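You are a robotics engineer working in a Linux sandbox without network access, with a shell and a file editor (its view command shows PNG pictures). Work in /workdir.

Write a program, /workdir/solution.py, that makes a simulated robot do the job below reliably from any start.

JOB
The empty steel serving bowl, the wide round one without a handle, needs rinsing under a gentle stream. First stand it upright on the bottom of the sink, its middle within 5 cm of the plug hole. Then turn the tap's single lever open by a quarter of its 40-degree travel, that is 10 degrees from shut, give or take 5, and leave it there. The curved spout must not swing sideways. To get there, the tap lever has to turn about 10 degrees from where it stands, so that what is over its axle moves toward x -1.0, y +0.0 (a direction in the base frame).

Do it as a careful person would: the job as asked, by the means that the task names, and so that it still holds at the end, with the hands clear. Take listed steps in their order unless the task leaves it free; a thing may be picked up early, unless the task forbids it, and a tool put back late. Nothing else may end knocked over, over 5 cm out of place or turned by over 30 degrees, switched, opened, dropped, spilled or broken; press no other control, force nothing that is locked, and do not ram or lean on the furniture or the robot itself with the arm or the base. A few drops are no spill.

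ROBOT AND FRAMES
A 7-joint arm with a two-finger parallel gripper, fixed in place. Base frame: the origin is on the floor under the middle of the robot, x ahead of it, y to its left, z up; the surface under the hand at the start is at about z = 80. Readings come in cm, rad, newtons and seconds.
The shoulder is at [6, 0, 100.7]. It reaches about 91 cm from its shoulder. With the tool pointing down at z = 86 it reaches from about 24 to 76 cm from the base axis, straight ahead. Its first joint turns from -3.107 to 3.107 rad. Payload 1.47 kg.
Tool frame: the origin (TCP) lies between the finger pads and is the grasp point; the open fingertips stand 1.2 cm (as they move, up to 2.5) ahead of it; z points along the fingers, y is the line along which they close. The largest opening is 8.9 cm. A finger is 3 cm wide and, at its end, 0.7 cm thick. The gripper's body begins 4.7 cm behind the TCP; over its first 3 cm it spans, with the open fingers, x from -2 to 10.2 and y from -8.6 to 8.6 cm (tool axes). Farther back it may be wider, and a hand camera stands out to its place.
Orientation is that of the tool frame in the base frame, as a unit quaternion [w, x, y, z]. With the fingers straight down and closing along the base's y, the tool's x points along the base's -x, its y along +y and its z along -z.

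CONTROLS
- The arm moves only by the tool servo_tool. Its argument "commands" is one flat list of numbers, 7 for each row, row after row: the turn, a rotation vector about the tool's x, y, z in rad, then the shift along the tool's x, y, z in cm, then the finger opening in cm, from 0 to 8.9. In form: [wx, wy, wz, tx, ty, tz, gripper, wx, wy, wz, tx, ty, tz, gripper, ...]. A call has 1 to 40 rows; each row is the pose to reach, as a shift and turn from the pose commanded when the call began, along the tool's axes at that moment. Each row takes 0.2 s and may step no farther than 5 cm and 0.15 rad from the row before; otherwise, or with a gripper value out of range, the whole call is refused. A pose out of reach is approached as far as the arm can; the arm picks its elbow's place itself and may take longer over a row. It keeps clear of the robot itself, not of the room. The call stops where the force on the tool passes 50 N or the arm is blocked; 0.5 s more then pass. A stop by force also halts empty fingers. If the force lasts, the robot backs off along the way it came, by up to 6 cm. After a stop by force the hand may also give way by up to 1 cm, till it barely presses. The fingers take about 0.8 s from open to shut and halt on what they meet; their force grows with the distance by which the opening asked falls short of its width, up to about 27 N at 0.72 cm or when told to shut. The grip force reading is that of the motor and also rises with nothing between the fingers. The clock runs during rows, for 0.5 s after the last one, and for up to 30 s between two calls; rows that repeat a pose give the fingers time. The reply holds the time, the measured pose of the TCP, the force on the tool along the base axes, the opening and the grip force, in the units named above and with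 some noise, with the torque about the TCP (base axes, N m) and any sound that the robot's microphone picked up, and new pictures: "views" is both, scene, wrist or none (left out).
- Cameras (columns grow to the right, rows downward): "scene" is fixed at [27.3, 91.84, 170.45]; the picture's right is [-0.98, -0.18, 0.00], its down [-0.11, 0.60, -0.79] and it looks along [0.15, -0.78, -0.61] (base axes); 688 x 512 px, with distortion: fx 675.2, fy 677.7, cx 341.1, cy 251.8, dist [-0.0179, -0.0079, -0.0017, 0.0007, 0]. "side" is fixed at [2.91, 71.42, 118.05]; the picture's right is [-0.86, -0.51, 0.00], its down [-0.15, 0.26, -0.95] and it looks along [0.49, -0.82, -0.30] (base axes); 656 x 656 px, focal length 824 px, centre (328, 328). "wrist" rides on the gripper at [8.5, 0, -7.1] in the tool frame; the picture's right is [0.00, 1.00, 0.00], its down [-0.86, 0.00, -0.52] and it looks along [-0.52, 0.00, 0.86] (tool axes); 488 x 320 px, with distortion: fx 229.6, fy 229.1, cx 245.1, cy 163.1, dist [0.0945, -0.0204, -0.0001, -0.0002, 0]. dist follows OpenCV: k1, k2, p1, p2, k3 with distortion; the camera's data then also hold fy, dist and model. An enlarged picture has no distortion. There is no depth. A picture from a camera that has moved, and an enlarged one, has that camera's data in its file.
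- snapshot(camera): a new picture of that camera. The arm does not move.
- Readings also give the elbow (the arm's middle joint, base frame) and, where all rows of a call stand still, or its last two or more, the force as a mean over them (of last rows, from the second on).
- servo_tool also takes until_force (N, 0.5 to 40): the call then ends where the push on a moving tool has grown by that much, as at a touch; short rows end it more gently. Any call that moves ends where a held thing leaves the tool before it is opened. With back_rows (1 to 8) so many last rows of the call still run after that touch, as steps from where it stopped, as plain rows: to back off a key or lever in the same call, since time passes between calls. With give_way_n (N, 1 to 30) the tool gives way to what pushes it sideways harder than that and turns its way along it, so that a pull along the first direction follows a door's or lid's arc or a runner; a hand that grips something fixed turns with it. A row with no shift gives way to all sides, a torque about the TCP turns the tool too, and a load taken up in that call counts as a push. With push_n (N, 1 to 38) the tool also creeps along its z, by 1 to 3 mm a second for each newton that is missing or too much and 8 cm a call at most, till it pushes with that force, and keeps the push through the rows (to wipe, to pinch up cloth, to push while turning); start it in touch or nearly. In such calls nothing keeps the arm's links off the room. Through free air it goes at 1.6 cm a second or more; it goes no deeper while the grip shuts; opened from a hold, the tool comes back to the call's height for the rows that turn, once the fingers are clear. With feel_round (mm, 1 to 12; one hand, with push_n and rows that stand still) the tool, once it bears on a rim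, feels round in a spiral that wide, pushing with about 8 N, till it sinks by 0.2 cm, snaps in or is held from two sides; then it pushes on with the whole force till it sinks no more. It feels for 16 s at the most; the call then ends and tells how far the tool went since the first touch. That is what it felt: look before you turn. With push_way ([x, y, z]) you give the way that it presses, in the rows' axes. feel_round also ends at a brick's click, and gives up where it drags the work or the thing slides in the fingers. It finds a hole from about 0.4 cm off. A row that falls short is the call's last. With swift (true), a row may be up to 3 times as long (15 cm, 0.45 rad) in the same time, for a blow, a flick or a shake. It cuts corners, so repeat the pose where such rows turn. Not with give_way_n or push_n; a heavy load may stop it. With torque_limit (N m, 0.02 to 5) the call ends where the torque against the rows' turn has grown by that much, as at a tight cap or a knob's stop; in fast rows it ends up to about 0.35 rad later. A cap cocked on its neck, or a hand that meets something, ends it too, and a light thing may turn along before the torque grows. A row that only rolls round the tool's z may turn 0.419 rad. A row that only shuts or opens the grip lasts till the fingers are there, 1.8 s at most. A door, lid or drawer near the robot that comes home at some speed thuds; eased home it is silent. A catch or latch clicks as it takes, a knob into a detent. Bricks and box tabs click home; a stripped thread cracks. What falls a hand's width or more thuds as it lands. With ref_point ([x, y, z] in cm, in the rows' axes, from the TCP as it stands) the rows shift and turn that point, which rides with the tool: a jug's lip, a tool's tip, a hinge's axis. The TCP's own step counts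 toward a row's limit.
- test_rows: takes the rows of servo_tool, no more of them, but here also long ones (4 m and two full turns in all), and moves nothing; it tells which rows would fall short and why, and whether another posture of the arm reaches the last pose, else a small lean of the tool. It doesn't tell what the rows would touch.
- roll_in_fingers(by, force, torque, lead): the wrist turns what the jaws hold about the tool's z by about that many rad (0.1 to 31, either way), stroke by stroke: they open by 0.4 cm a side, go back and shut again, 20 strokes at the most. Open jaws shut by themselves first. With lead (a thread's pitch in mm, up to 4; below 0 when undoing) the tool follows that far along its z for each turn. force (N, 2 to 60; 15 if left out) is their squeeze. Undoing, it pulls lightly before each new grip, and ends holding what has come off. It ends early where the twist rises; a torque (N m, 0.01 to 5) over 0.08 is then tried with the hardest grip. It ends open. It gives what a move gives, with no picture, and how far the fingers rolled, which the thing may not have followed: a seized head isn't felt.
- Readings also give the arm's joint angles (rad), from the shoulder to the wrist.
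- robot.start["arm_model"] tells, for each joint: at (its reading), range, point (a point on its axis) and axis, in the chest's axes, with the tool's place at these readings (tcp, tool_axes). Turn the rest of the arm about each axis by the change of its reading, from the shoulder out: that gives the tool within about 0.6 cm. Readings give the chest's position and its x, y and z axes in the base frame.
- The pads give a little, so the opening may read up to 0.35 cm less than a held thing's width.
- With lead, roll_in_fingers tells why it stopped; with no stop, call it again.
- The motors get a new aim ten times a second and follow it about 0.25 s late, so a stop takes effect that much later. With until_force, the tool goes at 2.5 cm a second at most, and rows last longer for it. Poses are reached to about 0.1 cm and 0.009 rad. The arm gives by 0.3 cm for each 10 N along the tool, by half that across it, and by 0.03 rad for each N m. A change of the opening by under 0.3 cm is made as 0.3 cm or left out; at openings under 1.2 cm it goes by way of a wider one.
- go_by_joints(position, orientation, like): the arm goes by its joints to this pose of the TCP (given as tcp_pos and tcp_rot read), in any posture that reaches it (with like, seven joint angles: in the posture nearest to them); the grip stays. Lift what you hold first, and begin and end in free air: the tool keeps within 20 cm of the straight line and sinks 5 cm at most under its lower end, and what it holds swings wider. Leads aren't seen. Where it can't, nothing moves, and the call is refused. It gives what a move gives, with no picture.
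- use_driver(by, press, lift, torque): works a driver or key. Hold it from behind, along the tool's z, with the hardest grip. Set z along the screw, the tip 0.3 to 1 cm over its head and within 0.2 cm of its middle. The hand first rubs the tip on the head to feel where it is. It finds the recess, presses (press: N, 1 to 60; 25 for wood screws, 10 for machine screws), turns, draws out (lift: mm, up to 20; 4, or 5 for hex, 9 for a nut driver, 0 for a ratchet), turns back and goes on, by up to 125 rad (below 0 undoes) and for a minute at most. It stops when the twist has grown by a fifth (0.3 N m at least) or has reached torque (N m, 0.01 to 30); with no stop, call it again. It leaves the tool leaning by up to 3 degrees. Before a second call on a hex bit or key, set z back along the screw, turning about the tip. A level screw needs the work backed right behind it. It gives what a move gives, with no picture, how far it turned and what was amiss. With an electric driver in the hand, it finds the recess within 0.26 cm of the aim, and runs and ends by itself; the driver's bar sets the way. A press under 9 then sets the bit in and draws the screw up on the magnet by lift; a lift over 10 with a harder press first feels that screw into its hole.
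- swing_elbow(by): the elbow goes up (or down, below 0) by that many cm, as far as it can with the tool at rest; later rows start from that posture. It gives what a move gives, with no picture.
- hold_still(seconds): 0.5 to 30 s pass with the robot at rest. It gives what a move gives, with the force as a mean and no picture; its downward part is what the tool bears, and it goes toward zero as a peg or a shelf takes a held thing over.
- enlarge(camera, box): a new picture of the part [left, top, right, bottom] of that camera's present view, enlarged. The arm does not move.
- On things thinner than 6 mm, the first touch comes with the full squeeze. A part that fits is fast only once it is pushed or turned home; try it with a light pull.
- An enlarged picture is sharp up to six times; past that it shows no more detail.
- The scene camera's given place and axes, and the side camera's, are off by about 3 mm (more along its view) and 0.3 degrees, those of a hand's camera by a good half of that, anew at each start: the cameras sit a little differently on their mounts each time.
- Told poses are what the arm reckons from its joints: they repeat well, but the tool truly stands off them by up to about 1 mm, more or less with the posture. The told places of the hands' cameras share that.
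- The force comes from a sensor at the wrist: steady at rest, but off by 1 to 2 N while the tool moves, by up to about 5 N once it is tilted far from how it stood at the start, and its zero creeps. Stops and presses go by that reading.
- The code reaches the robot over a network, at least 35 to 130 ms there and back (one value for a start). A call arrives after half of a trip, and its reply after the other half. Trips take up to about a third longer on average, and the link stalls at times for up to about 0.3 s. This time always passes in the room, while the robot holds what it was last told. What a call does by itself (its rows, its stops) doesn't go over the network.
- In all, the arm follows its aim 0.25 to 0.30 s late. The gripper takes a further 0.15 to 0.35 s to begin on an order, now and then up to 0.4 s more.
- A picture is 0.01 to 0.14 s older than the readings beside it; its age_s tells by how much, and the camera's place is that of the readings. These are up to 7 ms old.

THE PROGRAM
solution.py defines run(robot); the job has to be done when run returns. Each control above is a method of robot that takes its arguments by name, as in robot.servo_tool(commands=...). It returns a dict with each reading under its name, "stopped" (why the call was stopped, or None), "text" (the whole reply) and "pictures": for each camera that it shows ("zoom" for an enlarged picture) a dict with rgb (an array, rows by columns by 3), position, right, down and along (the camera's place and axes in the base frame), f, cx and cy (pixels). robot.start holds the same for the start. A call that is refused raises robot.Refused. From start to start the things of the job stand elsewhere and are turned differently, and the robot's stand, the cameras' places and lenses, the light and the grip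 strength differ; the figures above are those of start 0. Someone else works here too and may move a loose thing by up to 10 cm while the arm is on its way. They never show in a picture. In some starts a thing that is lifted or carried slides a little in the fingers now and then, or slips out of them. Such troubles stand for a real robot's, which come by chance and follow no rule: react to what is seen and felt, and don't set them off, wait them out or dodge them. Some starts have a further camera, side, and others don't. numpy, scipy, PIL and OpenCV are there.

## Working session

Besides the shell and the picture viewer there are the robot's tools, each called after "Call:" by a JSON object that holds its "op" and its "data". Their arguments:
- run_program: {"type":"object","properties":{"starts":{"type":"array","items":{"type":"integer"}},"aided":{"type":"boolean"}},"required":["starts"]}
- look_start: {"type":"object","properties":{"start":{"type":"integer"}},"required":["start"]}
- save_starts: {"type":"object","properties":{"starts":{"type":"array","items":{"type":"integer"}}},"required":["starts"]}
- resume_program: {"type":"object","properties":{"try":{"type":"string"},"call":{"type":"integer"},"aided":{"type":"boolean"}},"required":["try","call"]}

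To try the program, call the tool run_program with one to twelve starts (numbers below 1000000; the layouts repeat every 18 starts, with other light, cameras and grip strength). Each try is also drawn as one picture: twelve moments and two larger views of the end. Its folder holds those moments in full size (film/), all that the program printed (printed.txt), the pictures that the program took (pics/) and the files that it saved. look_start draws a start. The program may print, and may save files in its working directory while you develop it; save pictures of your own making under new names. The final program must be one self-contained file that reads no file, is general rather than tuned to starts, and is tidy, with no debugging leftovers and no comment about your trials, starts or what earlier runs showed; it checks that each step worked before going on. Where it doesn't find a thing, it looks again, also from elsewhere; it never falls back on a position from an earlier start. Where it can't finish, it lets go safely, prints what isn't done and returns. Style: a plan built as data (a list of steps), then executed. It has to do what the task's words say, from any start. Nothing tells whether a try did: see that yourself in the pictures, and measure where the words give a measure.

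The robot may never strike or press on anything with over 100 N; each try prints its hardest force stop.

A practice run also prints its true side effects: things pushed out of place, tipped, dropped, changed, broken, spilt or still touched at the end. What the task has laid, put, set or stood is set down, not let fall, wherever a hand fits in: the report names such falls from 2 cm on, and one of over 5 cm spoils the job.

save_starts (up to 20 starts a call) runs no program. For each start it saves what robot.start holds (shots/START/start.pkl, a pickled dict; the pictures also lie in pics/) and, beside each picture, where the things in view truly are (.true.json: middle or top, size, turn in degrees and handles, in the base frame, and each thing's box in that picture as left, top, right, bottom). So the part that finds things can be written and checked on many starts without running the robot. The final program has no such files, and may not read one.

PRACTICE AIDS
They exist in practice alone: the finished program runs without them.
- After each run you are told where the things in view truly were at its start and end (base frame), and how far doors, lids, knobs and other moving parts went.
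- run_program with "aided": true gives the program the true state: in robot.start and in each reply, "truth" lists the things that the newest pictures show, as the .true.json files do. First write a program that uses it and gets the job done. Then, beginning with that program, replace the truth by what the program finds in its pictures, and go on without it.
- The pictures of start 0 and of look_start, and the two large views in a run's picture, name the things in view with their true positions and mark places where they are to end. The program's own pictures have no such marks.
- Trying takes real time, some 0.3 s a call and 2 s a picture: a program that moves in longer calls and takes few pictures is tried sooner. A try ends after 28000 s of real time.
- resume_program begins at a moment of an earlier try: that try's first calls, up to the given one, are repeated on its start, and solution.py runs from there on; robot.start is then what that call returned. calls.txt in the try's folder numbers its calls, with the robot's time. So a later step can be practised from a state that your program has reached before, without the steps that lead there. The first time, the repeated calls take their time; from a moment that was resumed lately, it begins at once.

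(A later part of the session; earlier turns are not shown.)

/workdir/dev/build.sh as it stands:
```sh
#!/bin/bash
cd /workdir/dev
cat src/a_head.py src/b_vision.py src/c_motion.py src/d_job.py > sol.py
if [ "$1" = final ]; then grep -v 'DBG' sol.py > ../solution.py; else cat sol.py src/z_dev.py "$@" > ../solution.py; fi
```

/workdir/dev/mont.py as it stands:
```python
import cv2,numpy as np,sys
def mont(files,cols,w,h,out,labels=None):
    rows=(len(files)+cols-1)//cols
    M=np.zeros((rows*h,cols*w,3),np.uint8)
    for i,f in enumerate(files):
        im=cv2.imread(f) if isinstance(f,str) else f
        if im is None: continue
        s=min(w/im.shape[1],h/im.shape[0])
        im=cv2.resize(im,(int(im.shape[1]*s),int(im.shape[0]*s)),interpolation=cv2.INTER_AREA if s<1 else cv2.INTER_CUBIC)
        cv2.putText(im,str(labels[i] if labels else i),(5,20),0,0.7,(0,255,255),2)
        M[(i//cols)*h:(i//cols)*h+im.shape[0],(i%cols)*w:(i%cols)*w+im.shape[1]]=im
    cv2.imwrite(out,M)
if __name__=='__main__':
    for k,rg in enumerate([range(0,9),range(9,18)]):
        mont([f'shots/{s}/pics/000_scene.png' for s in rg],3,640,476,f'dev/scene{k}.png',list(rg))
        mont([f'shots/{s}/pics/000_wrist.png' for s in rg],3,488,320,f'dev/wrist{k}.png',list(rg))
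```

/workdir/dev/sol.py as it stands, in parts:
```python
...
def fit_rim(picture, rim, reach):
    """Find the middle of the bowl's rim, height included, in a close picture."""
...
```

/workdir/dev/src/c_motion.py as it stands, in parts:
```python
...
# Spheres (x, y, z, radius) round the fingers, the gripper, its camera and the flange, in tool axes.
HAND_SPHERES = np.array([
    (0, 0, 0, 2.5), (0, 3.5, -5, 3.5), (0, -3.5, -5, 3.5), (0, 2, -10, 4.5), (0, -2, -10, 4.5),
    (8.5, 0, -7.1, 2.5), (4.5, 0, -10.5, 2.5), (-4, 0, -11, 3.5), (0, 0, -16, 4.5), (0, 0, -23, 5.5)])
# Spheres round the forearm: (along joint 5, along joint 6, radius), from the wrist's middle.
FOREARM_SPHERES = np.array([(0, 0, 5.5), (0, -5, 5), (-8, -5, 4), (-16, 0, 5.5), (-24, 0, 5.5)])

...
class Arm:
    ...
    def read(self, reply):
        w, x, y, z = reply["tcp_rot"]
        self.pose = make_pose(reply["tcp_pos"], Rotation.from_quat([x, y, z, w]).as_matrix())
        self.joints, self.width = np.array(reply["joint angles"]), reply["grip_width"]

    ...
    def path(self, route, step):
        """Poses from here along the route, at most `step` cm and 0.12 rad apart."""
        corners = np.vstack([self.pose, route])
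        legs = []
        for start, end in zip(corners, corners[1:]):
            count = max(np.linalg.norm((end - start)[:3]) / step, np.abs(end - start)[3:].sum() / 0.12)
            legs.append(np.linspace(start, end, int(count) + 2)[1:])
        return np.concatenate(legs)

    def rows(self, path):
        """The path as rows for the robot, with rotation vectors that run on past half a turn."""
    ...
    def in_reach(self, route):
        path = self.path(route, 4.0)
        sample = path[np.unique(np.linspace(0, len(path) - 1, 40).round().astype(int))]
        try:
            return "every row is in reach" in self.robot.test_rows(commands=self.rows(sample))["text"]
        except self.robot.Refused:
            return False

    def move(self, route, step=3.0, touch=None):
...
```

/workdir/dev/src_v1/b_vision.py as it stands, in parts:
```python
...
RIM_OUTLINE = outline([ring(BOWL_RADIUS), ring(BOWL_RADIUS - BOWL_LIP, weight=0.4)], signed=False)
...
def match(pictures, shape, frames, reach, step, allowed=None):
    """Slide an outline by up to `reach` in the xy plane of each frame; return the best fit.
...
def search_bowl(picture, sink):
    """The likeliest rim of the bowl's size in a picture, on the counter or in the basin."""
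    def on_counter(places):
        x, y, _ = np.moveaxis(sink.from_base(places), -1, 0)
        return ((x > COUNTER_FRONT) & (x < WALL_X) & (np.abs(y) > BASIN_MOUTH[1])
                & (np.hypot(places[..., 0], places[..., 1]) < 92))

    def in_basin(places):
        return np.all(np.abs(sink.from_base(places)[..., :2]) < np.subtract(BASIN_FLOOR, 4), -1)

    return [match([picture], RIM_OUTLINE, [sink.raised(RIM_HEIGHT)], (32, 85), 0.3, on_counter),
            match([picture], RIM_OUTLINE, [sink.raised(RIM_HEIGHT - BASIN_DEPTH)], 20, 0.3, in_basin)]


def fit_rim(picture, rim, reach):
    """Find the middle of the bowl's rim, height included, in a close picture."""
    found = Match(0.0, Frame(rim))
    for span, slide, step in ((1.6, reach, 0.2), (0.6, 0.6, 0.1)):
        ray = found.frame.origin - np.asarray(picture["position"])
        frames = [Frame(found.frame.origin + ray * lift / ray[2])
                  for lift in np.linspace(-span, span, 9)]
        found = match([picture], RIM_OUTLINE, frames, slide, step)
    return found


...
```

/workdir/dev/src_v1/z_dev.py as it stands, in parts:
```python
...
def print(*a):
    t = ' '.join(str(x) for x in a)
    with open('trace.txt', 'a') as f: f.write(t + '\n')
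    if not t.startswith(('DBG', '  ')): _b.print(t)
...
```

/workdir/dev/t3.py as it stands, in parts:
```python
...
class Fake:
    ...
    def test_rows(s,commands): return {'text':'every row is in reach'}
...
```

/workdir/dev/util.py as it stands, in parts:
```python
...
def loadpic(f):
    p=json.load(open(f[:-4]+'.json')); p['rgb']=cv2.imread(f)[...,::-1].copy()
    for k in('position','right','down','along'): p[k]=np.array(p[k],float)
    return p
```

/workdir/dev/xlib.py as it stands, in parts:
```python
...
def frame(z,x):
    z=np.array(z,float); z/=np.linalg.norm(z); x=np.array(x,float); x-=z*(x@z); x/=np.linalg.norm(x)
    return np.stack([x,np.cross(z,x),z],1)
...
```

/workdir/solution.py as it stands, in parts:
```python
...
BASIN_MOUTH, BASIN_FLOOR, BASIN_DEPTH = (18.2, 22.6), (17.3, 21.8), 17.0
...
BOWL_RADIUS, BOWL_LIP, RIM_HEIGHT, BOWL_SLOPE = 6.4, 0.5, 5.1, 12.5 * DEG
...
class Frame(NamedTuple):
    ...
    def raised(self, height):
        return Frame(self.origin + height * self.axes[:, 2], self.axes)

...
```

```bash
cd /workdir/dev && python3 - <<'E'
p='src/b_vision.py'; s=open(p).read()
old=s[s.index("    return [match([picture], RIM_OUTLINE, [sink.raised(RIM_HEIGHT)]"):s.index("def fit_rim")]
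new='''    high, low = sink.raised(RIM_HEIGHT), sink.raised(RIM_HEIGHT - BASIN_DEPTH)
    return [match([picture], RIM_OUTLINE, [high], (32, 85), 0.3, on_counter),
            match([picture], RIM_OUTLINE, [low], 20, 0.3, in_basin)]


'''
s=s.replace(old,new); open(p,'w').write(s)
p='src/c_motion.py'; s=open(p).read()
old=s[s.index("HAND_SPHERES = np.array(["):s.index("# Spheres round the forearm")]
new='''HAND_SPHERES = np.array([
    (0, 0, 0, 2.5), (0, 3.5, -5, 3.5), (0, -3.5, -5, 3.5), (0, 2, -10, 4.5), (0, -2, -10, 4.5),
    (8.5, 0, -7.1, 2.5), (4.5, 0, -10.5, 2.5), (-4, 0, -11, 3.5),
    (0, 0, -16, 4.5), (0, 0, -23, 5.5)])
'''
s=s.replace(old,new)
s=s.replace('''            count = max(np.linalg.norm((end - start)[:3]) / step, np.abs(end - start)[3:].sum() / 0.12)
''','''            change = end - start
            count = max(np.linalg.norm(change[:3]) / step, np.abs(change[3:]).sum() / 0.12)
''')
s=s.replace('''            return "every row is in reach" in self.robot.test_rows(commands=self.rows(sample))["text"]
        except self.robot.Refused:
            return False
''','''            reply = self.robot.test_rows(commands=self.rows(sample))
        except self.robot.Refused:
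            return False
        return "every row is in reach" in reply["text"]
''')
open(p,'w').write(s)
E
./build.sh final; cd ..; awk 'length>100{print FILENAME":"FNR": "length}' solution.py; python3 - <<'E'
import ast,re,collections
src=open('/workdir/solution.py').read(); t=ast.parse(src)
defs=[n.name for n in ast.walk(t) if isinstance(n,(ast.FunctionDef,ast.ClassDef))]
for n in t.body:
    if isinstance(n,ast.Assign): defs+=[x.id for tg in n.targets for x in ast.walk(tg) if isinstance(x,ast.Name)]
    if isinstance(n,(ast.Import,ast.ImportFrom)): defs+=[(a.asname or a.name) for a in n.names]
defs+=list(set(re.findall(r'self\.(\w+)',src)))
print([d for d in defs if len(re.findall(r'\b'+d+r'\b',src))<2])
E
sed -n '/the steps$/,$p' solution.py
```

```text
[]
# ---------------------------------------------------------------- the steps

class Job:
    """What is known so far, and one method for each step. A step that fails raises Failed."""

    def __init__(self, robot):
        self.robot, self.arm = robot, Arm(robot)
        self.sink = self.plug_hole = None
        self.bowl = self.side = self.heading = self.turn_in_carry = None
        self.lever_foot = self.lever_angle = self.lever_way = None
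        self.lever_ways = list(product(np.array([38, 45, 52]) * DEG, np.array([28, 35, 42]) * DEG))
        self.blocked_sides = []
        self.holding = None
        self.close_in = False

    # The sink

    def sink_views(self):
        """The first pictures, then new ones with the hand drawn in and swung to either side."""
        yield [self.robot.start["pictures"][camera] for camera in ("scene", "wrist")]
        start = self.arm.pose
        bearing = np.arctan2(start[1], start[0])
        for swing in np.array([0, -25, -50, -25, 0, 25, 50]) * DEG:
            place = turn(UP, bearing + swing) @ [32.0, 0.0, COUNTER_Z + 34]
            self.arm.move_near([np.r_[place, start[3] + swing, 0, 0]])
            yield [self.arm.look("scene"), self.arm.look("wrist")]

    def find_sink(self):
        for pictures in self.sink_views():
            found = search_sink(pictures)
            if found.score > 0.5:
                self.sink = found.frame
                return
        raise Failed("no sink is in view")

    def hover_over(self, target, height):
        self.withdraw()
        self.arm.opening = WIDE_OPENING
        self.arm.go_to_best(lookouts(target, height), self.sink)

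    def wrist_views(self, stations):
        """Pictures by the hand's camera: from where it is, then from each (target, height)."""
        yield self.arm.look("wrist")
        for target, height in stations:
            with suppress(OutOfReach):
                self.hover_over(target, height)
                yield self.arm.look("wrist")

    def find_plug_hole(self):
        expected = Frame(self.sink.to_base(PLUG_HOLE))
        for picture in self.wrist_views(product([expected.origin], (45, 36, 52))):
            hole = match([picture], STRAINER_OUTLINE, [expected], 4.0, 0.12)
            sink = fit_sink([picture], self.sink, [(1.6 * DEG, 2.0, 0.25), (0.6 * DEG, 0.5, 0.12)])
            apart = np.linalg.norm(sink.frame.to_base(PLUG_HOLE) - hole.frame.origin)
            if hole.score > 0.35 and apart < 1.0:
                self.sink, self.plug_hole = sink.frame, hole.frame.origin
                return
        raise Failed("the plug hole is not in view")

    # The bowl

    def find_bowl(self):
        """Take a rim that is clear in one picture, or a faint one on which both cameras agree."""
        places = self.sink.to_base([(-8, -38, 0), (0, 0, -10), (12, -45, 0), (-10, 38, 0)])
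        by_hand, by_scene = [], []
        for picture in self.wrist_views(product(places, [28])):
            by_hand += search_bowl(picture, self.sink)
            by_scene += search_bowl(self.arm.look("scene"), self.sink)
            clear = [rim for rim in by_hand + by_scene if rim.score > 0.55]
            agreed = [rim for rim, other in product(by_hand, by_scene)
                      if min(rim.score, other.score) > 0.41
                      and np.linalg.norm(rim.frame.origin - other.frame.origin) < 1.5]
            if clear or agreed:
                best = max(clear or agreed, key=lambda rim: rim.score)
                self.bowl = best.frame.origin - RIM_HEIGHT * UP
                return
        raise Failed("no upright bowl is in view")

    def see_bowl(self, picture, near, reach, least_score):
        """The place of the bowl's foot, if this close picture shows it upright about there."""
        rim = fit_rim(picture, near + RIM_HEIGHT * UP, reach)
        foot = rim.frame.origin - RIM_HEIGHT * UP
        return foot if rim.score > least_score and abs(foot[2] - near[2]) < 1.7 else None

    def follow_bowl(self, leeway):
        """Update the bowl's place; false if it is not seen within `leeway` of the old one."""
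        seen = self.see_bowl(self.arm.look("wrist"), self.bowl, leeway + 0.5, 0.33)
        if seen is None or np.linalg.norm((seen - self.bowl)[:2]) > leeway:
            return False
        self.bowl = np.r_[seen[:2], self.bowl[2]]
        return True

    def go_to_bowl(self):
        """Choose a grip that also serves for the carry and go over it; give side, heading, turn."""
        self.withdraw()
        self.arm.opening = BOWL_OPENING
        for spacing in (15, 4):
            headings = self.sink.yaw + np.arange(-180, 180, spacing) * DEG
            choices = [(side, heading, change) for side, heading, change
                       in product((-1, 1), headings, np.arange(-120, 121, 30) * DEG)
                       if all(hand_side(heading, side) @ way < 0.8 for way in self.blocked_sides)]
            options = []
            for side, heading, change in choices:
                grip = wall_grip(self.bowl, heading, side)
                carry = carry_route(self.bowl, self.plug_hole, side, heading, change)
                options.append([backed_to_travel_height(grip, HOVER), grip, *carry])
            with suppress(OutOfReach):
                return choices[self.arm.go_to_best(options, self.sink)]
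        self.blocked_sides = []
        raise Failed("no safe grip on it is in reach")

    def bowl_grip(self):
        return wall_grip(self.bowl, self.heading, self.side)

    def look_from(self, distance, leeway):
        self.arm.move_near([backed(self.bowl_grip(), distance)])
        if not self.follow_bowl(leeway):
            raise Failed("it is no longer where it was seen")

    def straddle_wall(self):
        self.look_from(HOVER / 2, 1.0)
        if self.arm.move_near([self.bowl_grip()], step=0.5, touch=6.0):
            self.blocked_sides = [*self.blocked_sides[-1:], hand_side(self.heading, self.side)]
            raise Failed("the fingers met something on their way down")

    def reach_for_bowl(self):
        """Lower the open fingers over the bowl's wall, looking at it on the way."""
        self.side, self.heading, self.turn_in_carry = self.go_to_bowl()
        self.close_in = True
        self.look_from(HOVER, 3.0)
        self.straddle_wall()
        if not self.follow_bowl(1.4):
            self.straddle_wall()  # From so near little of the rim shows: ask the higher view.

    def has_bowl(self):
        return 0.2 < self.arm.width < 1.8

    def check_hold(self):
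        if not self.has_bowl():
            raise Failed(f"the bowl is not between the fingers (opening {self.arm.width} cm)")

    def grasp_bowl(self):
        self.holding = "bowl"
        self.arm.grip(SHUT)
        self.check_hold()

    def carry_bowl(self):
        lift, *across, descent = carry_route(self.bowl, self.plug_hole, self.side,
                                             self.heading, self.turn_in_carry)
        for leg in ([lift], across, [descent]):
            self.arm.move_near(leg, step=2.5)
            self.check_hold()

    def lower_until_it_stands(self, surface):
        """Lower the bowl until the surface at this height bears it."""
        standing = surface + WALL_GRIP_HEIGHT
        for _ in range(3):
            below = shifted(self.arm.pose, (standing - 1.2 - self.arm.pose[2]) * UP)
            if not self.arm.move([below], step=0.3, touch=5.0):
                break
            if self.arm.pose[2] < standing + 2.5:
                return
        raise Failed("the bowl did not come to stand at the height of the surface")

    def set_bowl_down(self):
        self.lower_until_it_stands(self.plug_hole[2])
        self.let_go()
        self.arm.move([backed(self.arm.pose, HOVER)])

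    def check_bowl(self, least_score=0.42):
        for picture in self.wrist_views(product([self.plug_hole], (34, 42))):
            seen = self.see_bowl(picture, self.plug_hole, 12.0, least_score)
            if seen is not None:
                off = np.linalg.norm((seen - self.plug_hole)[:2])
                if off > BOWL_TOLERANCE:
                    raise Failed(f"it stands {off:.1f} cm from the plug hole")
                print(f"The bowl stands upright, {off:.1f} cm from the plug hole.")
                return
        raise Failed("it is not seen standing in the sink")

    def check_filled_bowl(self):
        """Water makes the rim fainter."""
        self.check_bowl(least_score=0.3)

    # The lever

    def go_to_lever(self):
        """Line the fingers up with the lever, from a direction that has not been tried yet."""
        self.withdraw()
        foot = self.sink.to_base(LEVER_FOOT)
        options = []
        for way in self.lever_ways:
            shut, opened = (lever_grip(self.sink, foot, *way, angle) for angle in (0, LEVER_GOAL))
            options.append([backed(shut, LEVER_STANDOFF), shut, opened])
        self.arm.opening = LEVER_OPENING
        choice = self.arm.go_to_best(options, self.sink, with_lever=False)
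        self.lever_way = self.lever_ways.pop(choice)
        self.close_in = True

    def see_lever(self, foot, slide):
        """Look along the fingers' way, from several distances; give the picture and the angle."""
        shut = lever_grip(self.sink, self.sink.to_base(LEVER_FOOT), *self.lever_way, 0.0)
        for change in (0, -2, 3):
            self.arm.move_near([backed(shut, LEVER_STANDOFF + change)])
            picture = self.arm.look("wrist")
            found, angle = fit_lever(picture, self.sink, foot, LEVER_ANGLES, slide)
            if found.score > 0.25:
                return picture, angle
        raise Failed("the tap's lever is not in view")

    def find_lever(self):
        """Locate the lever. One that is untouched and looks shut is taken to rest on its stop."""
        foot = self.sink.to_base(LEVER_FOOT)
        picture, angle = self.see_lever(foot, 1.0)
        shut = self.lever_angle is None and angle < 4.5 * DEG
        self.lever_angle = 0.0 if shut else angle
        found, _ = fit_lever(picture, self.sink, foot, [self.lever_angle], 1.0)
        self.lever_foot = found.frame.origin

    def lever_pose(self, angle):
        return lever_grip(self.sink, self.lever_foot, *self.lever_way, angle)

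    def turn_lever(self):
        grip = self.lever_pose(self.lever_angle)
        self.arm.move_near([backed(grip, 5.0)])
        if self.arm.move_near([grip], step=0.5, touch=6.0):
            raise Failed("the fingers met something on their way to the lever")
        self.holding = "lever"
        self.arm.grip(SHUT)
        if not 0.5 < self.arm.width < 1.8:
            raise Failed(f"the lever is not between the fingers (opening {self.arm.width} cm)")
        aim = LEVER_GOAL + np.copysign(GRIP_PLAY, LEVER_GOAL - self.lever_angle)
        arc = [self.lever_pose(angle) for angle in np.linspace(self.lever_angle, aim, 9)[1:]]
        self.arm.move_near(arc, step=0.2)
        self.let_go()
        self.arm.move([backed(self.arm.pose, 6.0)], step=1.5)

    def measure_lever(self):
        _, self.lever_angle = self.see_lever(self.lever_foot, 0.0)
        print(f"The lever stands {self.lever_angle / DEG:.1f} degrees open.")

    def check_lever(self):
        if abs(self.lever_angle - LEVER_GOAL) > LEVER_TOLERANCE:
            raise Failed("that is too far from a quarter of its travel")

    # Getting clear

    def clear_hand(self):
        self.hover_over(self.plug_hole, 36)

    def let_go(self):
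        self.arm.grip(LEVER_OPENING if self.holding == "lever" else BOWL_OPENING)
        self.holding = None

    def withdraw(self):
        """Back the open fingers out along their own line, up to the height for travel."""
        if self.close_in:
            self.arm.move([backed_to_travel_height(self.arm.pose, 4.0)])
            self.close_in = False

    def put_bowl_away(self):
        """Stand the held bowl in the basin if it hangs over that, else where it was taken."""
        pose = self.arm.pose
        foot = pose[:3] - wall_grip(np.zeros(3), pose[3], self.side)[:3]
        if np.all(np.abs(self.sink.from_base(foot)[:2]) < np.subtract(BASIN_FLOOR, BOWL_RADIUS)):
            self.lower_until_it_stands(self.plug_hole[2])
        else:
            self.arm.move([shifted(pose, (self.bowl - foot) * [1, 1, 0])])
            self.lower_until_it_stands(self.bowl[2])

    def make_safe(self):
        """Set down or let go of what the hand holds, and withdraw."""
        if self.holding == "bowl":
            self.arm.grip(SHUT)
            if self.has_bowl():
                with suppress(Failed, self.robot.Refused):
                    self.put_bowl_away()
        if self.holding:
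            self.let_go()
        with suppress(Failed, self.robot.Refused):
            self.withdraw()


# ---------------------------------------------------------------- the plan

class Step(NamedTuple):
    """If the action fails, the plan goes on at `on_failure`, until it has failed `tries` times."""
    name: str
    action: Callable[[Job], None]
    on_failure: Optional[str] = None
    tries: int = 1


PLAN = [
    Step("find the sink", Job.find_sink),
    Step("find the plug hole", Job.find_plug_hole),
    Step("find the bowl", Job.find_bowl, "find the bowl", 2),
    Step("reach for the bowl", Job.reach_for_bowl, "find the bowl", 8),
    Step("grasp the bowl", Job.grasp_bowl, "find the bowl", 6),
    Step("carry the bowl into the sink", Job.carry_bowl, "find the bowl", 6),
    Step("set the bowl down", Job.set_bowl_down, "find the bowl", 4),
    Step("check the bowl's place", Job.check_bowl, "find the bowl", 4),
    Step("go to the lever", Job.go_to_lever),
    Step("find the lever", Job.find_lever, "go to the lever", 3),
    Step("turn the lever", Job.turn_lever, "go to the lever", 3),
    Step("measure the lever's angle", Job.measure_lever, "go to the lever", 2),
    Step("accept the lever's angle", Job.check_lever, "turn the lever", 4),
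    Step("clear the hand", Job.clear_hand, "clear the hand", 2),
    Step("check the bowl's place again", Job.check_filled_bowl),
]


def execute(plan, job):
    """Run the steps in order, going back where one fails; return those that are not done."""
    names = [step.name for step in plan]
    failures, index = Counter(), 0
    while index < len(plan):
        step = plan[index]
        try:
            step.action(job)
            index += 1
        except (Failed, job.robot.Refused) as reason:
            print(f"Could not {step.name}: {reason}.")
            job.make_safe()
            failures[step.name] += 1
            if failures[step.name] == step.tries:
                break
            index = names.index(step.on_failure)
    return names[index:]


def run(robot):
    left = execute(PLAN, Job(robot))
    print("Not done: " + "; ".join(left) + "." if left else "The job is done.")
```

Call:
{"op": "run_program", "data": {"starts": [100,101,102,103,104,105,106,107,108,109,110,111]}}

```text
start 100: the program ran to its end; ended at 61 s after 46 calls; force stops 0; side effects: none; picture: runs/010_start100/film.png
truly, at the start (base frame, cm): steel serving bowl middle [70.1, -32.4, 82.7], turned 29.0 degrees; sink bowl inside top [54.3, 8.1, 63.0], turned -90.0 degrees; tap lever middle [77.8, 2.1, 87.2], turned to 0.0 degrees (shut 0.0, open 40.0); tap spout middle [70.0, 8.1, 107.2], turned to 0.0 degrees (shut 0.0, open 60.0); tea towel middle [44.8, -55.5, 80.3], its own corners [[27.7, -44.6, 80.1], [27.9, -45.1, 80.3], [28.6, -45.0, 80.4], [29.0, -44.9, 80.6]], 26% lying open
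truly, at the end (base frame, cm): steel serving bowl middle [57.4, 8.3, 65.7], turned 90.0 degrees; sink bowl inside top [54.3, 8.1, 63.0], turned -90.0 degrees; tap lever middle [77.4, 2.1, 87.2], turned to 10.5 degrees (shut 0.0, open 40.0); tap spout middle [70.0, 8.1, 107.2], turned to -0.0 degrees (shut 0.0, open 60.0)
truly, parts that move: tap lever turns from 0 (shut) to 40 (open) degrees: 0 at the start, 0 to 10.5 on the way, 10.5 at the end; tap spout turns from 0 (shut) to 60 (open) degrees: 0 at the start, 0 to 0 on the way, -0 at the end; right sink unit sink cupboard door turns from 0 (shut) to 94 (open) degrees: 0 at the start, 0 to 0 on the way, 0 at the end; left sink unit sink cupboard door turns from 0 (shut) to 94 (open) degrees: 0 at the start, 0 to 0 on the way, 0 at the end
Could not reach for the bowl: it is no longer where it was seen.
The bowl stands upright, 0.3 cm from the plug hole.
The lever stands 10.0 degrees open.
The bowl stands upright, 0.1 cm from the plug hole.
The job is done.

start 101: the program ran to its end; ended at 57 s after 37 calls; force stops 0; side effects: none; picture: runs/010_start101/film.png
truly, at the start (base frame, cm): steel serving bowl middle [7.9, -43.7, 82.7], turned 107.0 degrees; sink bowl inside top [44.1, -25.6, 63.0], turned -135.0 degrees; tap lever middle [56.6, -46.4, 87.2], turned to 0.0 degrees (shut 0.0, open 40.0); tap spout middle [55.3, -36.7, 107.2], turned to 0.0 degrees (shut 0.0, open 60.0)
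truly, at the end (base frame, cm): steel serving bowl middle [46.1, -27.8, 65.7], turned 138.0 degrees; sink bowl inside top [44.1, -25.6, 63.0], turned -135.0 degrees; tap lever middle [56.3, -46.2, 87.2], turned to 9.8 degrees (shut 0.0, open 40.0); tap spout middle [55.3, -36.7, 107.2], turned to -0.0 degrees (shut 0.0, open 60.0)
truly, parts that move: tap lever turns from 0 (shut) to 40 (open) degrees: 0 at the start, 0 to 9.8 on the way, 9.8 at the end; tap spout turns from 0 (shut) to 60 (open) degrees: 0 at the start, 0 to 0 on the way, -0 at the end; sink unit cupboard door turns from 0 (shut) to 94 (open) degrees: 0 at the start, 0 to 0 on the way, 0 at the end
The bowl stands upright, 0.2 cm from the plug hole.
The lever stands 9.5 degrees open.
The bowl stands upright, 0.2 cm from the plug hole.
The job is done.

start 102: the program ran to its end; ended at 64 s after 38 calls; force stops 0; side effects: none; picture: runs/010_start102/film.png
truly, at the start (base frame, cm): steel serving bowl middle [34.1, -23.4, 82.7], turned -143.0 degrees; sink bowl inside top [49.3, 18.1, 63.0], turned -90.0 degrees; tap lever middle [72.8, 12.2, 87.2], turned to 0.0 degrees (shut 0.0, open 40.0); tap spout middle [65.0, 18.1, 107.2], turned to 0.0 degrees (shut 0.0, open 60.0); tea towel middle [39.8, -45.4, 80.3], its own corners [[22.7, -34.6, 80.1], [22.9, -35.1, 80.3], [23.6, -35.0, 80.4], [24.1, -34.9, 80.6]], 26% lying open
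truly, at the end (base frame, cm): steel serving bowl middle [52.4, 18.1, 65.7], turned -173.0 degrees; sink bowl inside top [49.3, 18.1, 63.0], turned -90.0 degrees; tap lever middle [72.4, 12.2, 87.1], turned to 10.9 degrees (shut 0.0, open 40.0); tap spout middle [65.0, 18.1, 107.2], turned to -0.0 degrees (shut 0.0, open 60.0); plug middle [72.2, 37.1, 81.6], turned -90.0 degrees
truly, parts that move: tap lever turns from 0 (shut) to 40 (open) degrees: 0 at the start, 0 to 10.9 on the way, 10.9 at the end; tap spout turns from 0 (shut) to 60 (open) degrees: 0 at the start, 0 to 0 on the way, -0 at the end; sink unit cupboard door turns from 0 (shut) to 94 (open) degrees: 0 at the start, 0 to 0 on the way, 0 at the end; right sink unit sink cupboard door turns from 0 (shut) to 94 (open) degrees: 0 at the start, 0 to 0 on the way, 0 at the end; left sink unit sink cupboard door turns from 0 (shut) to 94 (open) degrees: 0 at the start, 0 to 0 on the way, 0 at the end
The bowl stands upright, 0.4 cm from the plug hole.
The lever stands 12.0 degrees open.
The bowl stands upright, 0.4 cm from the plug hole.
The job is done.

start 103: the program ran to its end; ended at 61 s after 38 calls; force stops 0; side effects: none; picture: runs/010_start103/film.png
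truly, at the start (base frame, cm): steel serving bowl middle [49.8, -23.6, 82.7], turned -139.0 degrees; sink bowl inside top [49.3, 13.1, 63.0], turned -90.0 degrees; tap lever middle [72.8, 7.1, 87.2], turned to 0.0 degrees (shut 0.0, open 40.0); tap spout middle [65.0, 13.1, 107.2], turned to 0.0 degrees (shut 0.0, open 60.0)
truly, at the end (base frame, cm): steel serving bowl middle [52.1, 12.9, 65.7], turned -109.0 degrees; sink bowl inside top [49.3, 13.1, 63.0], turned -90.0 degrees; tap lever middle [72.4, 7.1, 87.1], turned to 10.7 degrees (shut 0.0, open 40.0); tap spout middle [65.0, 13.1, 107.2], turned to 0.0 degrees (shut 0.0, open 60.0)
truly, parts that move: tap lever turns from 0 (shut) to 40 (open) degrees: 0 at the start, 0 to 10.7 on the way, 10.7 at the end; tap spout turns from 0 (shut) to 60 (open) degrees: 0 at the start, 0 to 0 on the way, 0 at the end; right sink unit sink cupboard door turns from 0 (shut) to 94 (open) degrees: 0 at the start, 0 to 0 on the way, 0 at the end; left sink unit sink cupboard door turns from 0 (shut) to 94 (open) degrees: 0 at the start, 0 to 0 on the way, 0 at the end
The bowl stands upright, 0.4 cm from the plug hole.
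The lever stands 10.5 degrees open.
The bowl stands upright, 0.5 cm from the plug hole.
The job is done.

start 104: the program ran to its end; ended at 59 s after 37 calls; force stops 0; side effects: none; picture: runs/010_start104/film.png
truly, at the start (base frame, cm): steel serving bowl middle [52.0, -26.4, 82.7], turned 144.0 degrees; sink bowl inside top [49.3, 13.1, 63.0], turned -90.0 degrees; tap lever middle [72.8, 7.2, 87.2], turned to 0.0 degrees (shut 0.0, open 40.0); tap spout middle [65.0, 13.1, 107.2], turned to 0.0 degrees (shut 0.0, open 60.0)
truly, at the end (base frame, cm): steel serving bowl middle [52.2, 12.9, 65.7], turned -158.0 degrees; sink bowl inside top [49.3, 13.1, 63.0], turned -90.0 degrees; tap lever middle [72.5, 7.2, 87.2], turned to 9.5 degrees (shut 0.0, open 40.0); tap spout middle [65.0, 13.1, 107.2], turned to 0.0 degrees (shut 0.0, open 60.0)
truly, parts that move: tap lever turns from 0 (shut) to 40 (open) degrees: 0 at the start, 0 to 9.5 on the way, 9.5 at the end; tap spout turns from 0 (shut) to 60 (open) degrees: 0 at the start, 0 to 0 on the way, 0 at the end; right sink unit sink cupboard door turns from 0 (shut) to 94 (open) degrees: 0 at the start, 0 to 0 on the way, 0 at the end; left sink unit sink cupboard door turns from 0 (shut) to 94 (open) degrees: 0 at the start, 0 to 0 on the way, 0 at the end
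The bowl stands upright, 0.3 cm from the plug hole.
The lever stands 9.5 degrees open.
The bowl stands upright, 0.4 cm from the plug hole.
The job is done.

start 105: the program ran to its end; ended at 61 s after 38 calls; force stops 0; side effects: none; picture: runs/010_start105/film.png
truly, at the start (base frame, cm): steel serving bowl middle [25.2, -19.0, 82.7], turned -44.0 degrees; sink bowl inside top [49.3, 18.1, 63.0], turned -90.0 degrees; tap lever middle [72.8, 12.1, 87.2], turned to 0.0 degrees (shut 0.0, open 40.0); tap spout middle [65.0, 18.1, 107.2], turned to 0.0 degrees (shut 0.0, open 60.0); tea towel middle [39.8, -45.5, 80.3], its own corners [[22.7, -34.6, 80.1], [22.9, -35.1, 80.3], [23.6, -35.0, 80.4], [24.0, -34.9, 80.6]], 26% lying open; sponge middle [68.8, -41.6, 81.6]
truly, at the end (base frame, cm): steel serving bowl middle [52.5, 17.7, 65.7], turned -105.0 degrees; sink bowl inside top [49.3, 18.1, 63.0], turned -90.0 degrees; tap lever middle [72.5, 12.1, 87.2], turned to 10.4 degrees (shut 0.0, open 40.0); tap spout middle [65.0, 18.1, 107.2], turned to -0.0 degrees (shut 0.0, open 60.0)
truly, parts that move: tap lever turns from 0 (shut) to 40 (open) degrees: 0 at the start, 0 to 10.4 on the way, 10.4 at the end; tap spout turns from 0 (shut) to 60 (open) degrees: 0 at the start, 0 to 0 on the way, -0 at the end; sink unit cupboard door turns from 0 (shut) to 94 (open) degrees: 0 at the start, 0 to 0 on the way, 0 at the end; right sink unit sink cupboard door turns from 0 (shut) to 94 (open) degrees: 0 at the start, 0 to 0 on the way, 0 at the end; left sink unit sink cupboard door turns from 0 (shut) to 94 (open) degrees: 0 at the start, 0 to 0 on the way, 0 at the end
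The bowl stands upright, 0.4 cm from the plug hole.
The lever stands 9.5 degrees open.
The bowl stands upright, 0.3 cm from the plug hole.
The job is done.

start 106: the program ran to its end; ended at 69 s after 47 calls; force stops 0; side effects: none; picture: runs/010_start106/film.png
truly, at the start (base frame, cm): steel serving bowl middle [47.5, -27.1, 82.7], turned 28.0 degrees; sink bowl inside top [54.3, 13.1, 63.0], turned -90.0 degrees; tap lever middle [77.8, 7.1, 87.2], turned to 0.0 degrees (shut 0.0, open 40.0); tap spout middle [70.0, 13.1, 107.2], turned to 0.0 degrees (shut 0.0, open 60.0)
truly, at the end (base frame, cm): steel serving bowl middle [56.9, 12.8, 65.7], turned 51.0 degrees; sink bowl inside top [54.3, 13.1, 63.0], turned -90.0 degrees; tap lever middle [77.5, 7.1, 87.2], turned to 10.3 degrees (shut 0.0, open 40.0); tap spout middle [70.0, 13.1, 107.2], turned to -0.0 degrees (shut 0.0, open 60.0)
truly, parts that move: tap lever turns from 0 (shut) to 40 (open) degrees: 0 at the start, 0 to 10.3 on the way, 10.3 at the end; tap spout turns from 0 (shut) to 60 (open) degrees: 0 at the start, 0 to 0 on the way, -0 at the end
Could not reach for the bowl: it is no longer where it was seen.
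The bowl stands upright, 0.6 cm from the plug hole.
The lever stands 10.5 degrees open.
The bowl stands upright, 0.8 cm from the plug hole.
The job is done.

start 107: the program ran to its end; ended at 55 s after 37 calls; force stops 0; side effects: none; picture: runs/010_start107/film.png
truly, at the start (base frame, cm): steel serving bowl middle [68.6, -20.8, 82.7], turned -33.0 degrees; sink bowl inside top [49.3, 18.1, 63.0], turned -90.0 degrees; tap lever middle [72.8, 12.1, 87.2], turned to 0.0 degrees (shut 0.0, open 40.0); tap spout middle [65.0, 18.1, 107.2], turned to 0.0 degrees (shut 0.0, open 60.0)
truly, at the end (base frame, cm): steel serving bowl middle [52.6, 18.0, 65.7], turned 59.0 degrees; tap lever middle [72.5, 12.1, 87.2], turned to 10.2 degrees (shut 0.0, open 40.0); tap spout middle [65.0, 18.1, 107.2], turned to 0.0 degrees (shut 0.0, open 60.0)
truly, parts that move: tap lever turns from 0 (shut) to 40 (open) degrees: 0 at the start, 0 to 10.2 on the way, 10.2 at the end; tap spout turns from 0 (shut) to 60 (open) degrees: 0 at the start, 0 to 0 on the way, 0 at the end
The bowl stands upright, 0.1 cm from the plug hole.
The lever stands 10.5 degrees open.
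The bowl stands upright, 0.4 cm from the plug hole.
The job is done.

start 108: the program ran to its end; ended at 90 s after 62 calls; force stops 0; side effects: none; picture: runs/010_start108/film.png
truly, at the start (base frame, cm): steel serving bowl middle [42.9, -32.9, 82.7], turned 41.0 degrees; sink bowl inside top [49.3, 8.1, 63.0], turned -90.0 degrees; tap lever middle [72.8, 2.1, 87.2], turned to 0.0 degrees (shut 0.0, open 40.0); tap spout middle [65.0, 8.1, 107.2], turned to 0.0 degrees (shut 0.0, open 60.0)
truly, at the end (base frame, cm): steel serving bowl middle [52.2, 8.4, 65.7], turned 71.0 degrees; sink bowl inside top [49.3, 8.1, 63.0], turned -90.0 degrees; tap lever middle [72.5, 2.1, 87.2], turned to 10.4 degrees (shut 0.0, open 40.0); tap spout middle [65.0, 8.1, 107.2], turned to -0.0 degrees (shut 0.0, open 60.0)
truly, parts that move: tap lever turns from 0 (shut) to 40 (open) degrees: 0 at the start, 0 to 10.4 on the way, 10.4 at the end; tap spout turns from 0 (shut) to 60 (open) degrees: 0 at the start, 0 to 0 on the way, -0 at the end
Could not check the bowl's place: it is not seen standing in the sink.
The bowl stands upright, 0.1 cm from the plug hole.
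The lever stands 10.5 degrees open.
The bowl stands upright, 0.1 cm from the plug hole.
The job is done.

start 109: the program ran to its end; ended at 66 s after 47 calls; force stops 0; side effects: none; picture: runs/010_start109/film.png
truly, at the start (base frame, cm): steel serving bowl middle [26.3, -17.3, 82.7], turned -180.0 degrees; sink bowl inside top [49.3, 18.1, 63.0], turned -90.0 degrees; tap lever middle [72.8, 12.1, 87.2], turned to 0.0 degrees (shut 0.0, open 40.0); tap spout middle [65.0, 18.1, 107.2], turned to 0.0 degrees (shut 0.0, open 60.0); tea towel middle [39.8, -45.5, 80.3], its own corners [[22.7, -34.6, 80.1], [22.9, -35.1, 80.3], [23.6, -35.0, 80.4], [24.0, -34.9, 80.6]], 26% lying open; sponge middle [68.8, -41.6, 81.6]
truly, at the end (base frame, cm): steel serving bowl middle [52.2, 17.6, 65.7], turned 120.0 degrees; sink bowl inside top [49.3, 18.1, 63.0], turned -90.0 degrees; tap lever middle [72.5, 12.1, 87.2], turned to 9.6 degrees (shut 0.0, open 40.0); tap spout middle [65.0, 18.1, 107.2], turned to 0.0 degrees (shut 0.0, open 60.0)
truly, parts that move: tap lever turns from 0 (shut) to 40 (open) degrees: 0 at the start, 0 to 9.6 on the way, 9.6 at the end; tap spout turns from 0 (shut) to 60 (open) degrees: 0 at the start, 0 to 0 on the way, 0 at the end; sink unit cupboard door turns from 0 (shut) to 94 (open) degrees: 0 at the start, 0 to 0 on the way, 0 at the end; right sink unit sink cupboard door turns from 0 (shut) to 94 (open) degrees: 0 at the start, 0 to 0 on the way, 0 at the end; left sink unit sink cupboard door turns from 0 (shut) to 94 (open) degrees: 0 at the start, 0 to 0 on the way, 0 at the end
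Could not reach for the bowl: it is no longer where it was seen.
The bowl stands upright, 0.0 cm from the plug hole.
The lever stands 9.0 degrees open.
The bowl stands upright, 0.1 cm from the plug hole.
The job is done.

start 110: the program ran to its end; ended at 63 s after 38 calls; force stops 0; side effects: none; picture: runs/010_start110/film.png
truly, at the start (base frame, cm): steel serving bowl middle [30.7, -15.9, 82.7], turned 44.0 degrees; sink bowl inside top [54.3, 18.1, 63.0], turned -90.0 degrees; tap lever middle [77.8, 12.1, 87.2], turned to 0.0 degrees (shut 0.0, open 40.0); tap spout middle [70.0, 18.1, 107.2], turned to 0.0 degrees (shut 0.0, open 60.0)
truly, at the end (base frame, cm): steel serving bowl middle [56.8, 17.7, 65.7], turned -16.0 degrees; sink bowl inside top [54.3, 18.1, 63.0], turned -90.0 degrees; tap lever middle [77.5, 12.1, 87.2], turned to 9.5 degrees (shut 0.0, open 40.0); tap spout middle [70.0, 18.1, 107.2], turned to 0.0 degrees (shut 0.0, open 60.0)
truly, parts that move: tap lever turns from 0 (shut) to 40 (open) degrees: 0 at the start, 0 to 9.5 on the way, 9.5 at the end; tap spout turns from 0 (shut) to 60 (open) degrees: 0 at the start, 0 to 0 on the way, 0 at the end; sink unit cupboard door turns from 0 (shut) to 94 (open) degrees: 0 at the start, 0 to 0 on the way, 0 at the end; right sink unit sink cupboard door turns from 0 (shut) to 94 (open) degrees: 0 at the start, 0 to 0 on the way, 0 at the end; left sink unit sink cupboard door turns from 0 (shut) to 94 (open) degrees: 0 at the start, 0 to 0 on the way, 0 at the end
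The bowl stands upright, 0.3 cm from the plug hole.
The lever stands 9.5 degrees open.
The bowl stands upright, 0.6 cm from the plug hole.
The job is done.

start 111: the program ran to its end; ended at 57 s after 37 calls; force stops 0; side effects: none; picture: runs/010_start111/film.png
truly, at the start (base frame, cm): steel serving bowl middle [19.2, -53.0, 82.7], turned -33.0 degrees; sink bowl inside top [47.7, -29.1, 63.0], turned -135.0 degrees; tap lever middle [60.1, -49.9, 87.2], turned to 0.0 degrees (shut 0.0, open 40.0); tap spout middle [58.8, -40.2, 107.2], turned to 0.0 degrees (shut 0.0, open 60.0)
truly, at the end (base frame, cm): steel serving bowl middle [49.6, -31.5, 65.7], turned 26.0 degrees; sink bowl inside top [47.7, -29.1, 63.0], turned -135.0 degrees; tap lever middle [59.9, -49.7, 87.2], turned to 9.9 degrees (shut 0.0, open 40.0); tap spout middle [58.8, -40.2, 107.2], turned to 0.0 degrees (shut 0.0, open 60.0)
truly, parts that move: tap lever turns from 0 (shut) to 40 (open) degrees: 0 at the start, 0 to 9.9 on the way, 9.9 at the end; tap spout turns from 0 (shut) to 60 (open) degrees: 0 at the start, 0 to 0 on the way, 0 at the end
The bowl stands upright, 0.4 cm from the plug hole.
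The lever stands 9.5 degrees open.
The bowl stands upright, 0.2 cm from the plug hole.
The job is done.
```

```bash
cd /workdir/dev && cat ../runs/010_start108/calls.txt | cut -c1-110 | sed -n 14,48p; cat > t8.py <<'E'
import glob,cv2
from sol import *
from util import loadpic
np.set_printoptions(suppress=True,precision=2,linewidth=190)
fs=sorted(glob.glob('../runs/010_start108/pics/*_wrist.png')); ims=[]
for f in fs:
    p=loadpic(f); r=fit_rim(p,np.array([52.3,8.1,68.1]),12); r2=fit_rim(p,np.array([52.3,8.1,68.1]),2)
    print(f[-13:],p['position'],round(r.score,2),r.frame.origin,round(r2.score,2),r2.frame.origin); ims.append(cv2.imread(f))
from mont import mont
mont(ims,4,488,320,'m108.png',[f[-13:-10] for f in fs])
E
python3 t8.py
```

```text
14 18.3 s servo_tool
15 20.5 s servo_tool
16 23.6 s servo_tool
17 25.0 s servo_tool
18 26.6 s servo_tool
19 26.7 s snapshot
20 28.7 s servo_tool
21 28.8 s test_rows
22 32.0 s servo_tool
23 32.1 s snapshot
24 32.4 s test_rows
25 34.4 s servo_tool
26 34.5 s snapshot
27 34.8 s snapshot
28 35.0 s snapshot
29 35.7 s test_rows
30 39.9 s servo_tool
31 41.7 s servo_tool
32 41.8 s snapshot
33 43.4 s servo_tool
34 43.5 s snapshot
35 46.6 s servo_tool
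36 46.7 s snapshot
37 48.2 s servo_tool
38 49.2 s servo_tool
39 50.4 s servo_tool
40 51.5 s servo_tool
41 54.2 s servo_tool
42 55.6 s servo_tool
43 57.0 s servo_tool
44 57.1 s snapshot
45 59.1 s servo_tool
46 59.3 s test_rows
47 63.7 s servo_tool
48 68.1 s servo_tool
000_wrist.png [ 29.97  10.38 124.35] 0.11 [44.01 20.06 70.3 ] 0.09 [54.68  7.57 67.1 ]
001_wrist.png [ 29.97  10.39 124.35] 0.12 [44.12 20.67 69.1 ] 0.1 [53.31  6.51 70.3 ]
002_wrist.png [ 29.97  10.39 124.35] 0.11 [43.91 20.36 70.3 ] 0.1 [54.46 10.13 66.2 ]
008_wrist.png [ 31.51 -26.8  102.19] 0.0 [40.84 -2.45 65.9 ] 0.0 [51.01  7.72 65.9 ]
010_wrist.png [ 32.51 -26.69  96.23] 0.0 [41.01 -2.02 65.9 ] 0.0 [51.21  8.18 65.9 ]
013_wrist.png [ 33.95 -26.35  90.46] 0.0 [41.2  -1.41 65.9 ] 0.0 [51.46  8.84 65.9 ]
023_wrist.png [39.38  7.39 85.32] 0.38 [52.49  8.21 67.85] 0.38 [52.49  8.21 67.85]
028_wrist.png [ 31.09  20.63 104.01] 0.28 [52.35  7.99 68.35] 0.28 [52.35  7.99 68.35]
032_wrist.png [ 26.68  22.71 112.07] 0.24 [52.25  8.2  68.7 ] 0.24 [52.25  8.2  68.7 ]
033_wrist.png [ 26.67  22.74 112.04] 0.24 [52.06  8.15 68.85] 0.24 [52.06  8.15 68.85]
039_wrist.png [52.18 21.67 85.11] 0.48 [52.5   7.9  67.85] 0.48 [52.5   7.9  67.85]
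041_wrist.png [52.6  19.94 79.27] 0.46 [52.49  7.84 67.85] 0.46 [52.49  7.84 67.85]
043_wrist.png [53.51 19.12 73.46] 0.34 [52.15  7.54 67.45] 0.34 [52.15  7.54 67.45]
053_wrist.png [51.62 21.31 85.51] 0.49 [52.41  8.21 67.85] 0.49 [52.41  8.21 67.85]
061_wrist.png [ 59.53 -10.88  93.34] 0.0 [38.8  -3.11 65.9 ] 0.0 [49.03  7.11 65.9 ]
071_wrist.png [ 59.5  -10.87  93.32] 0.0 [38.8  -3.11 65.9 ] 0.0 [49.03  7.11 65.9 ]
076_wrist.png [ 52.56 -17.92 105.93] 0.51 [52.4   8.13 68.35] 0.51 [52.4   8.13 68.35]
```

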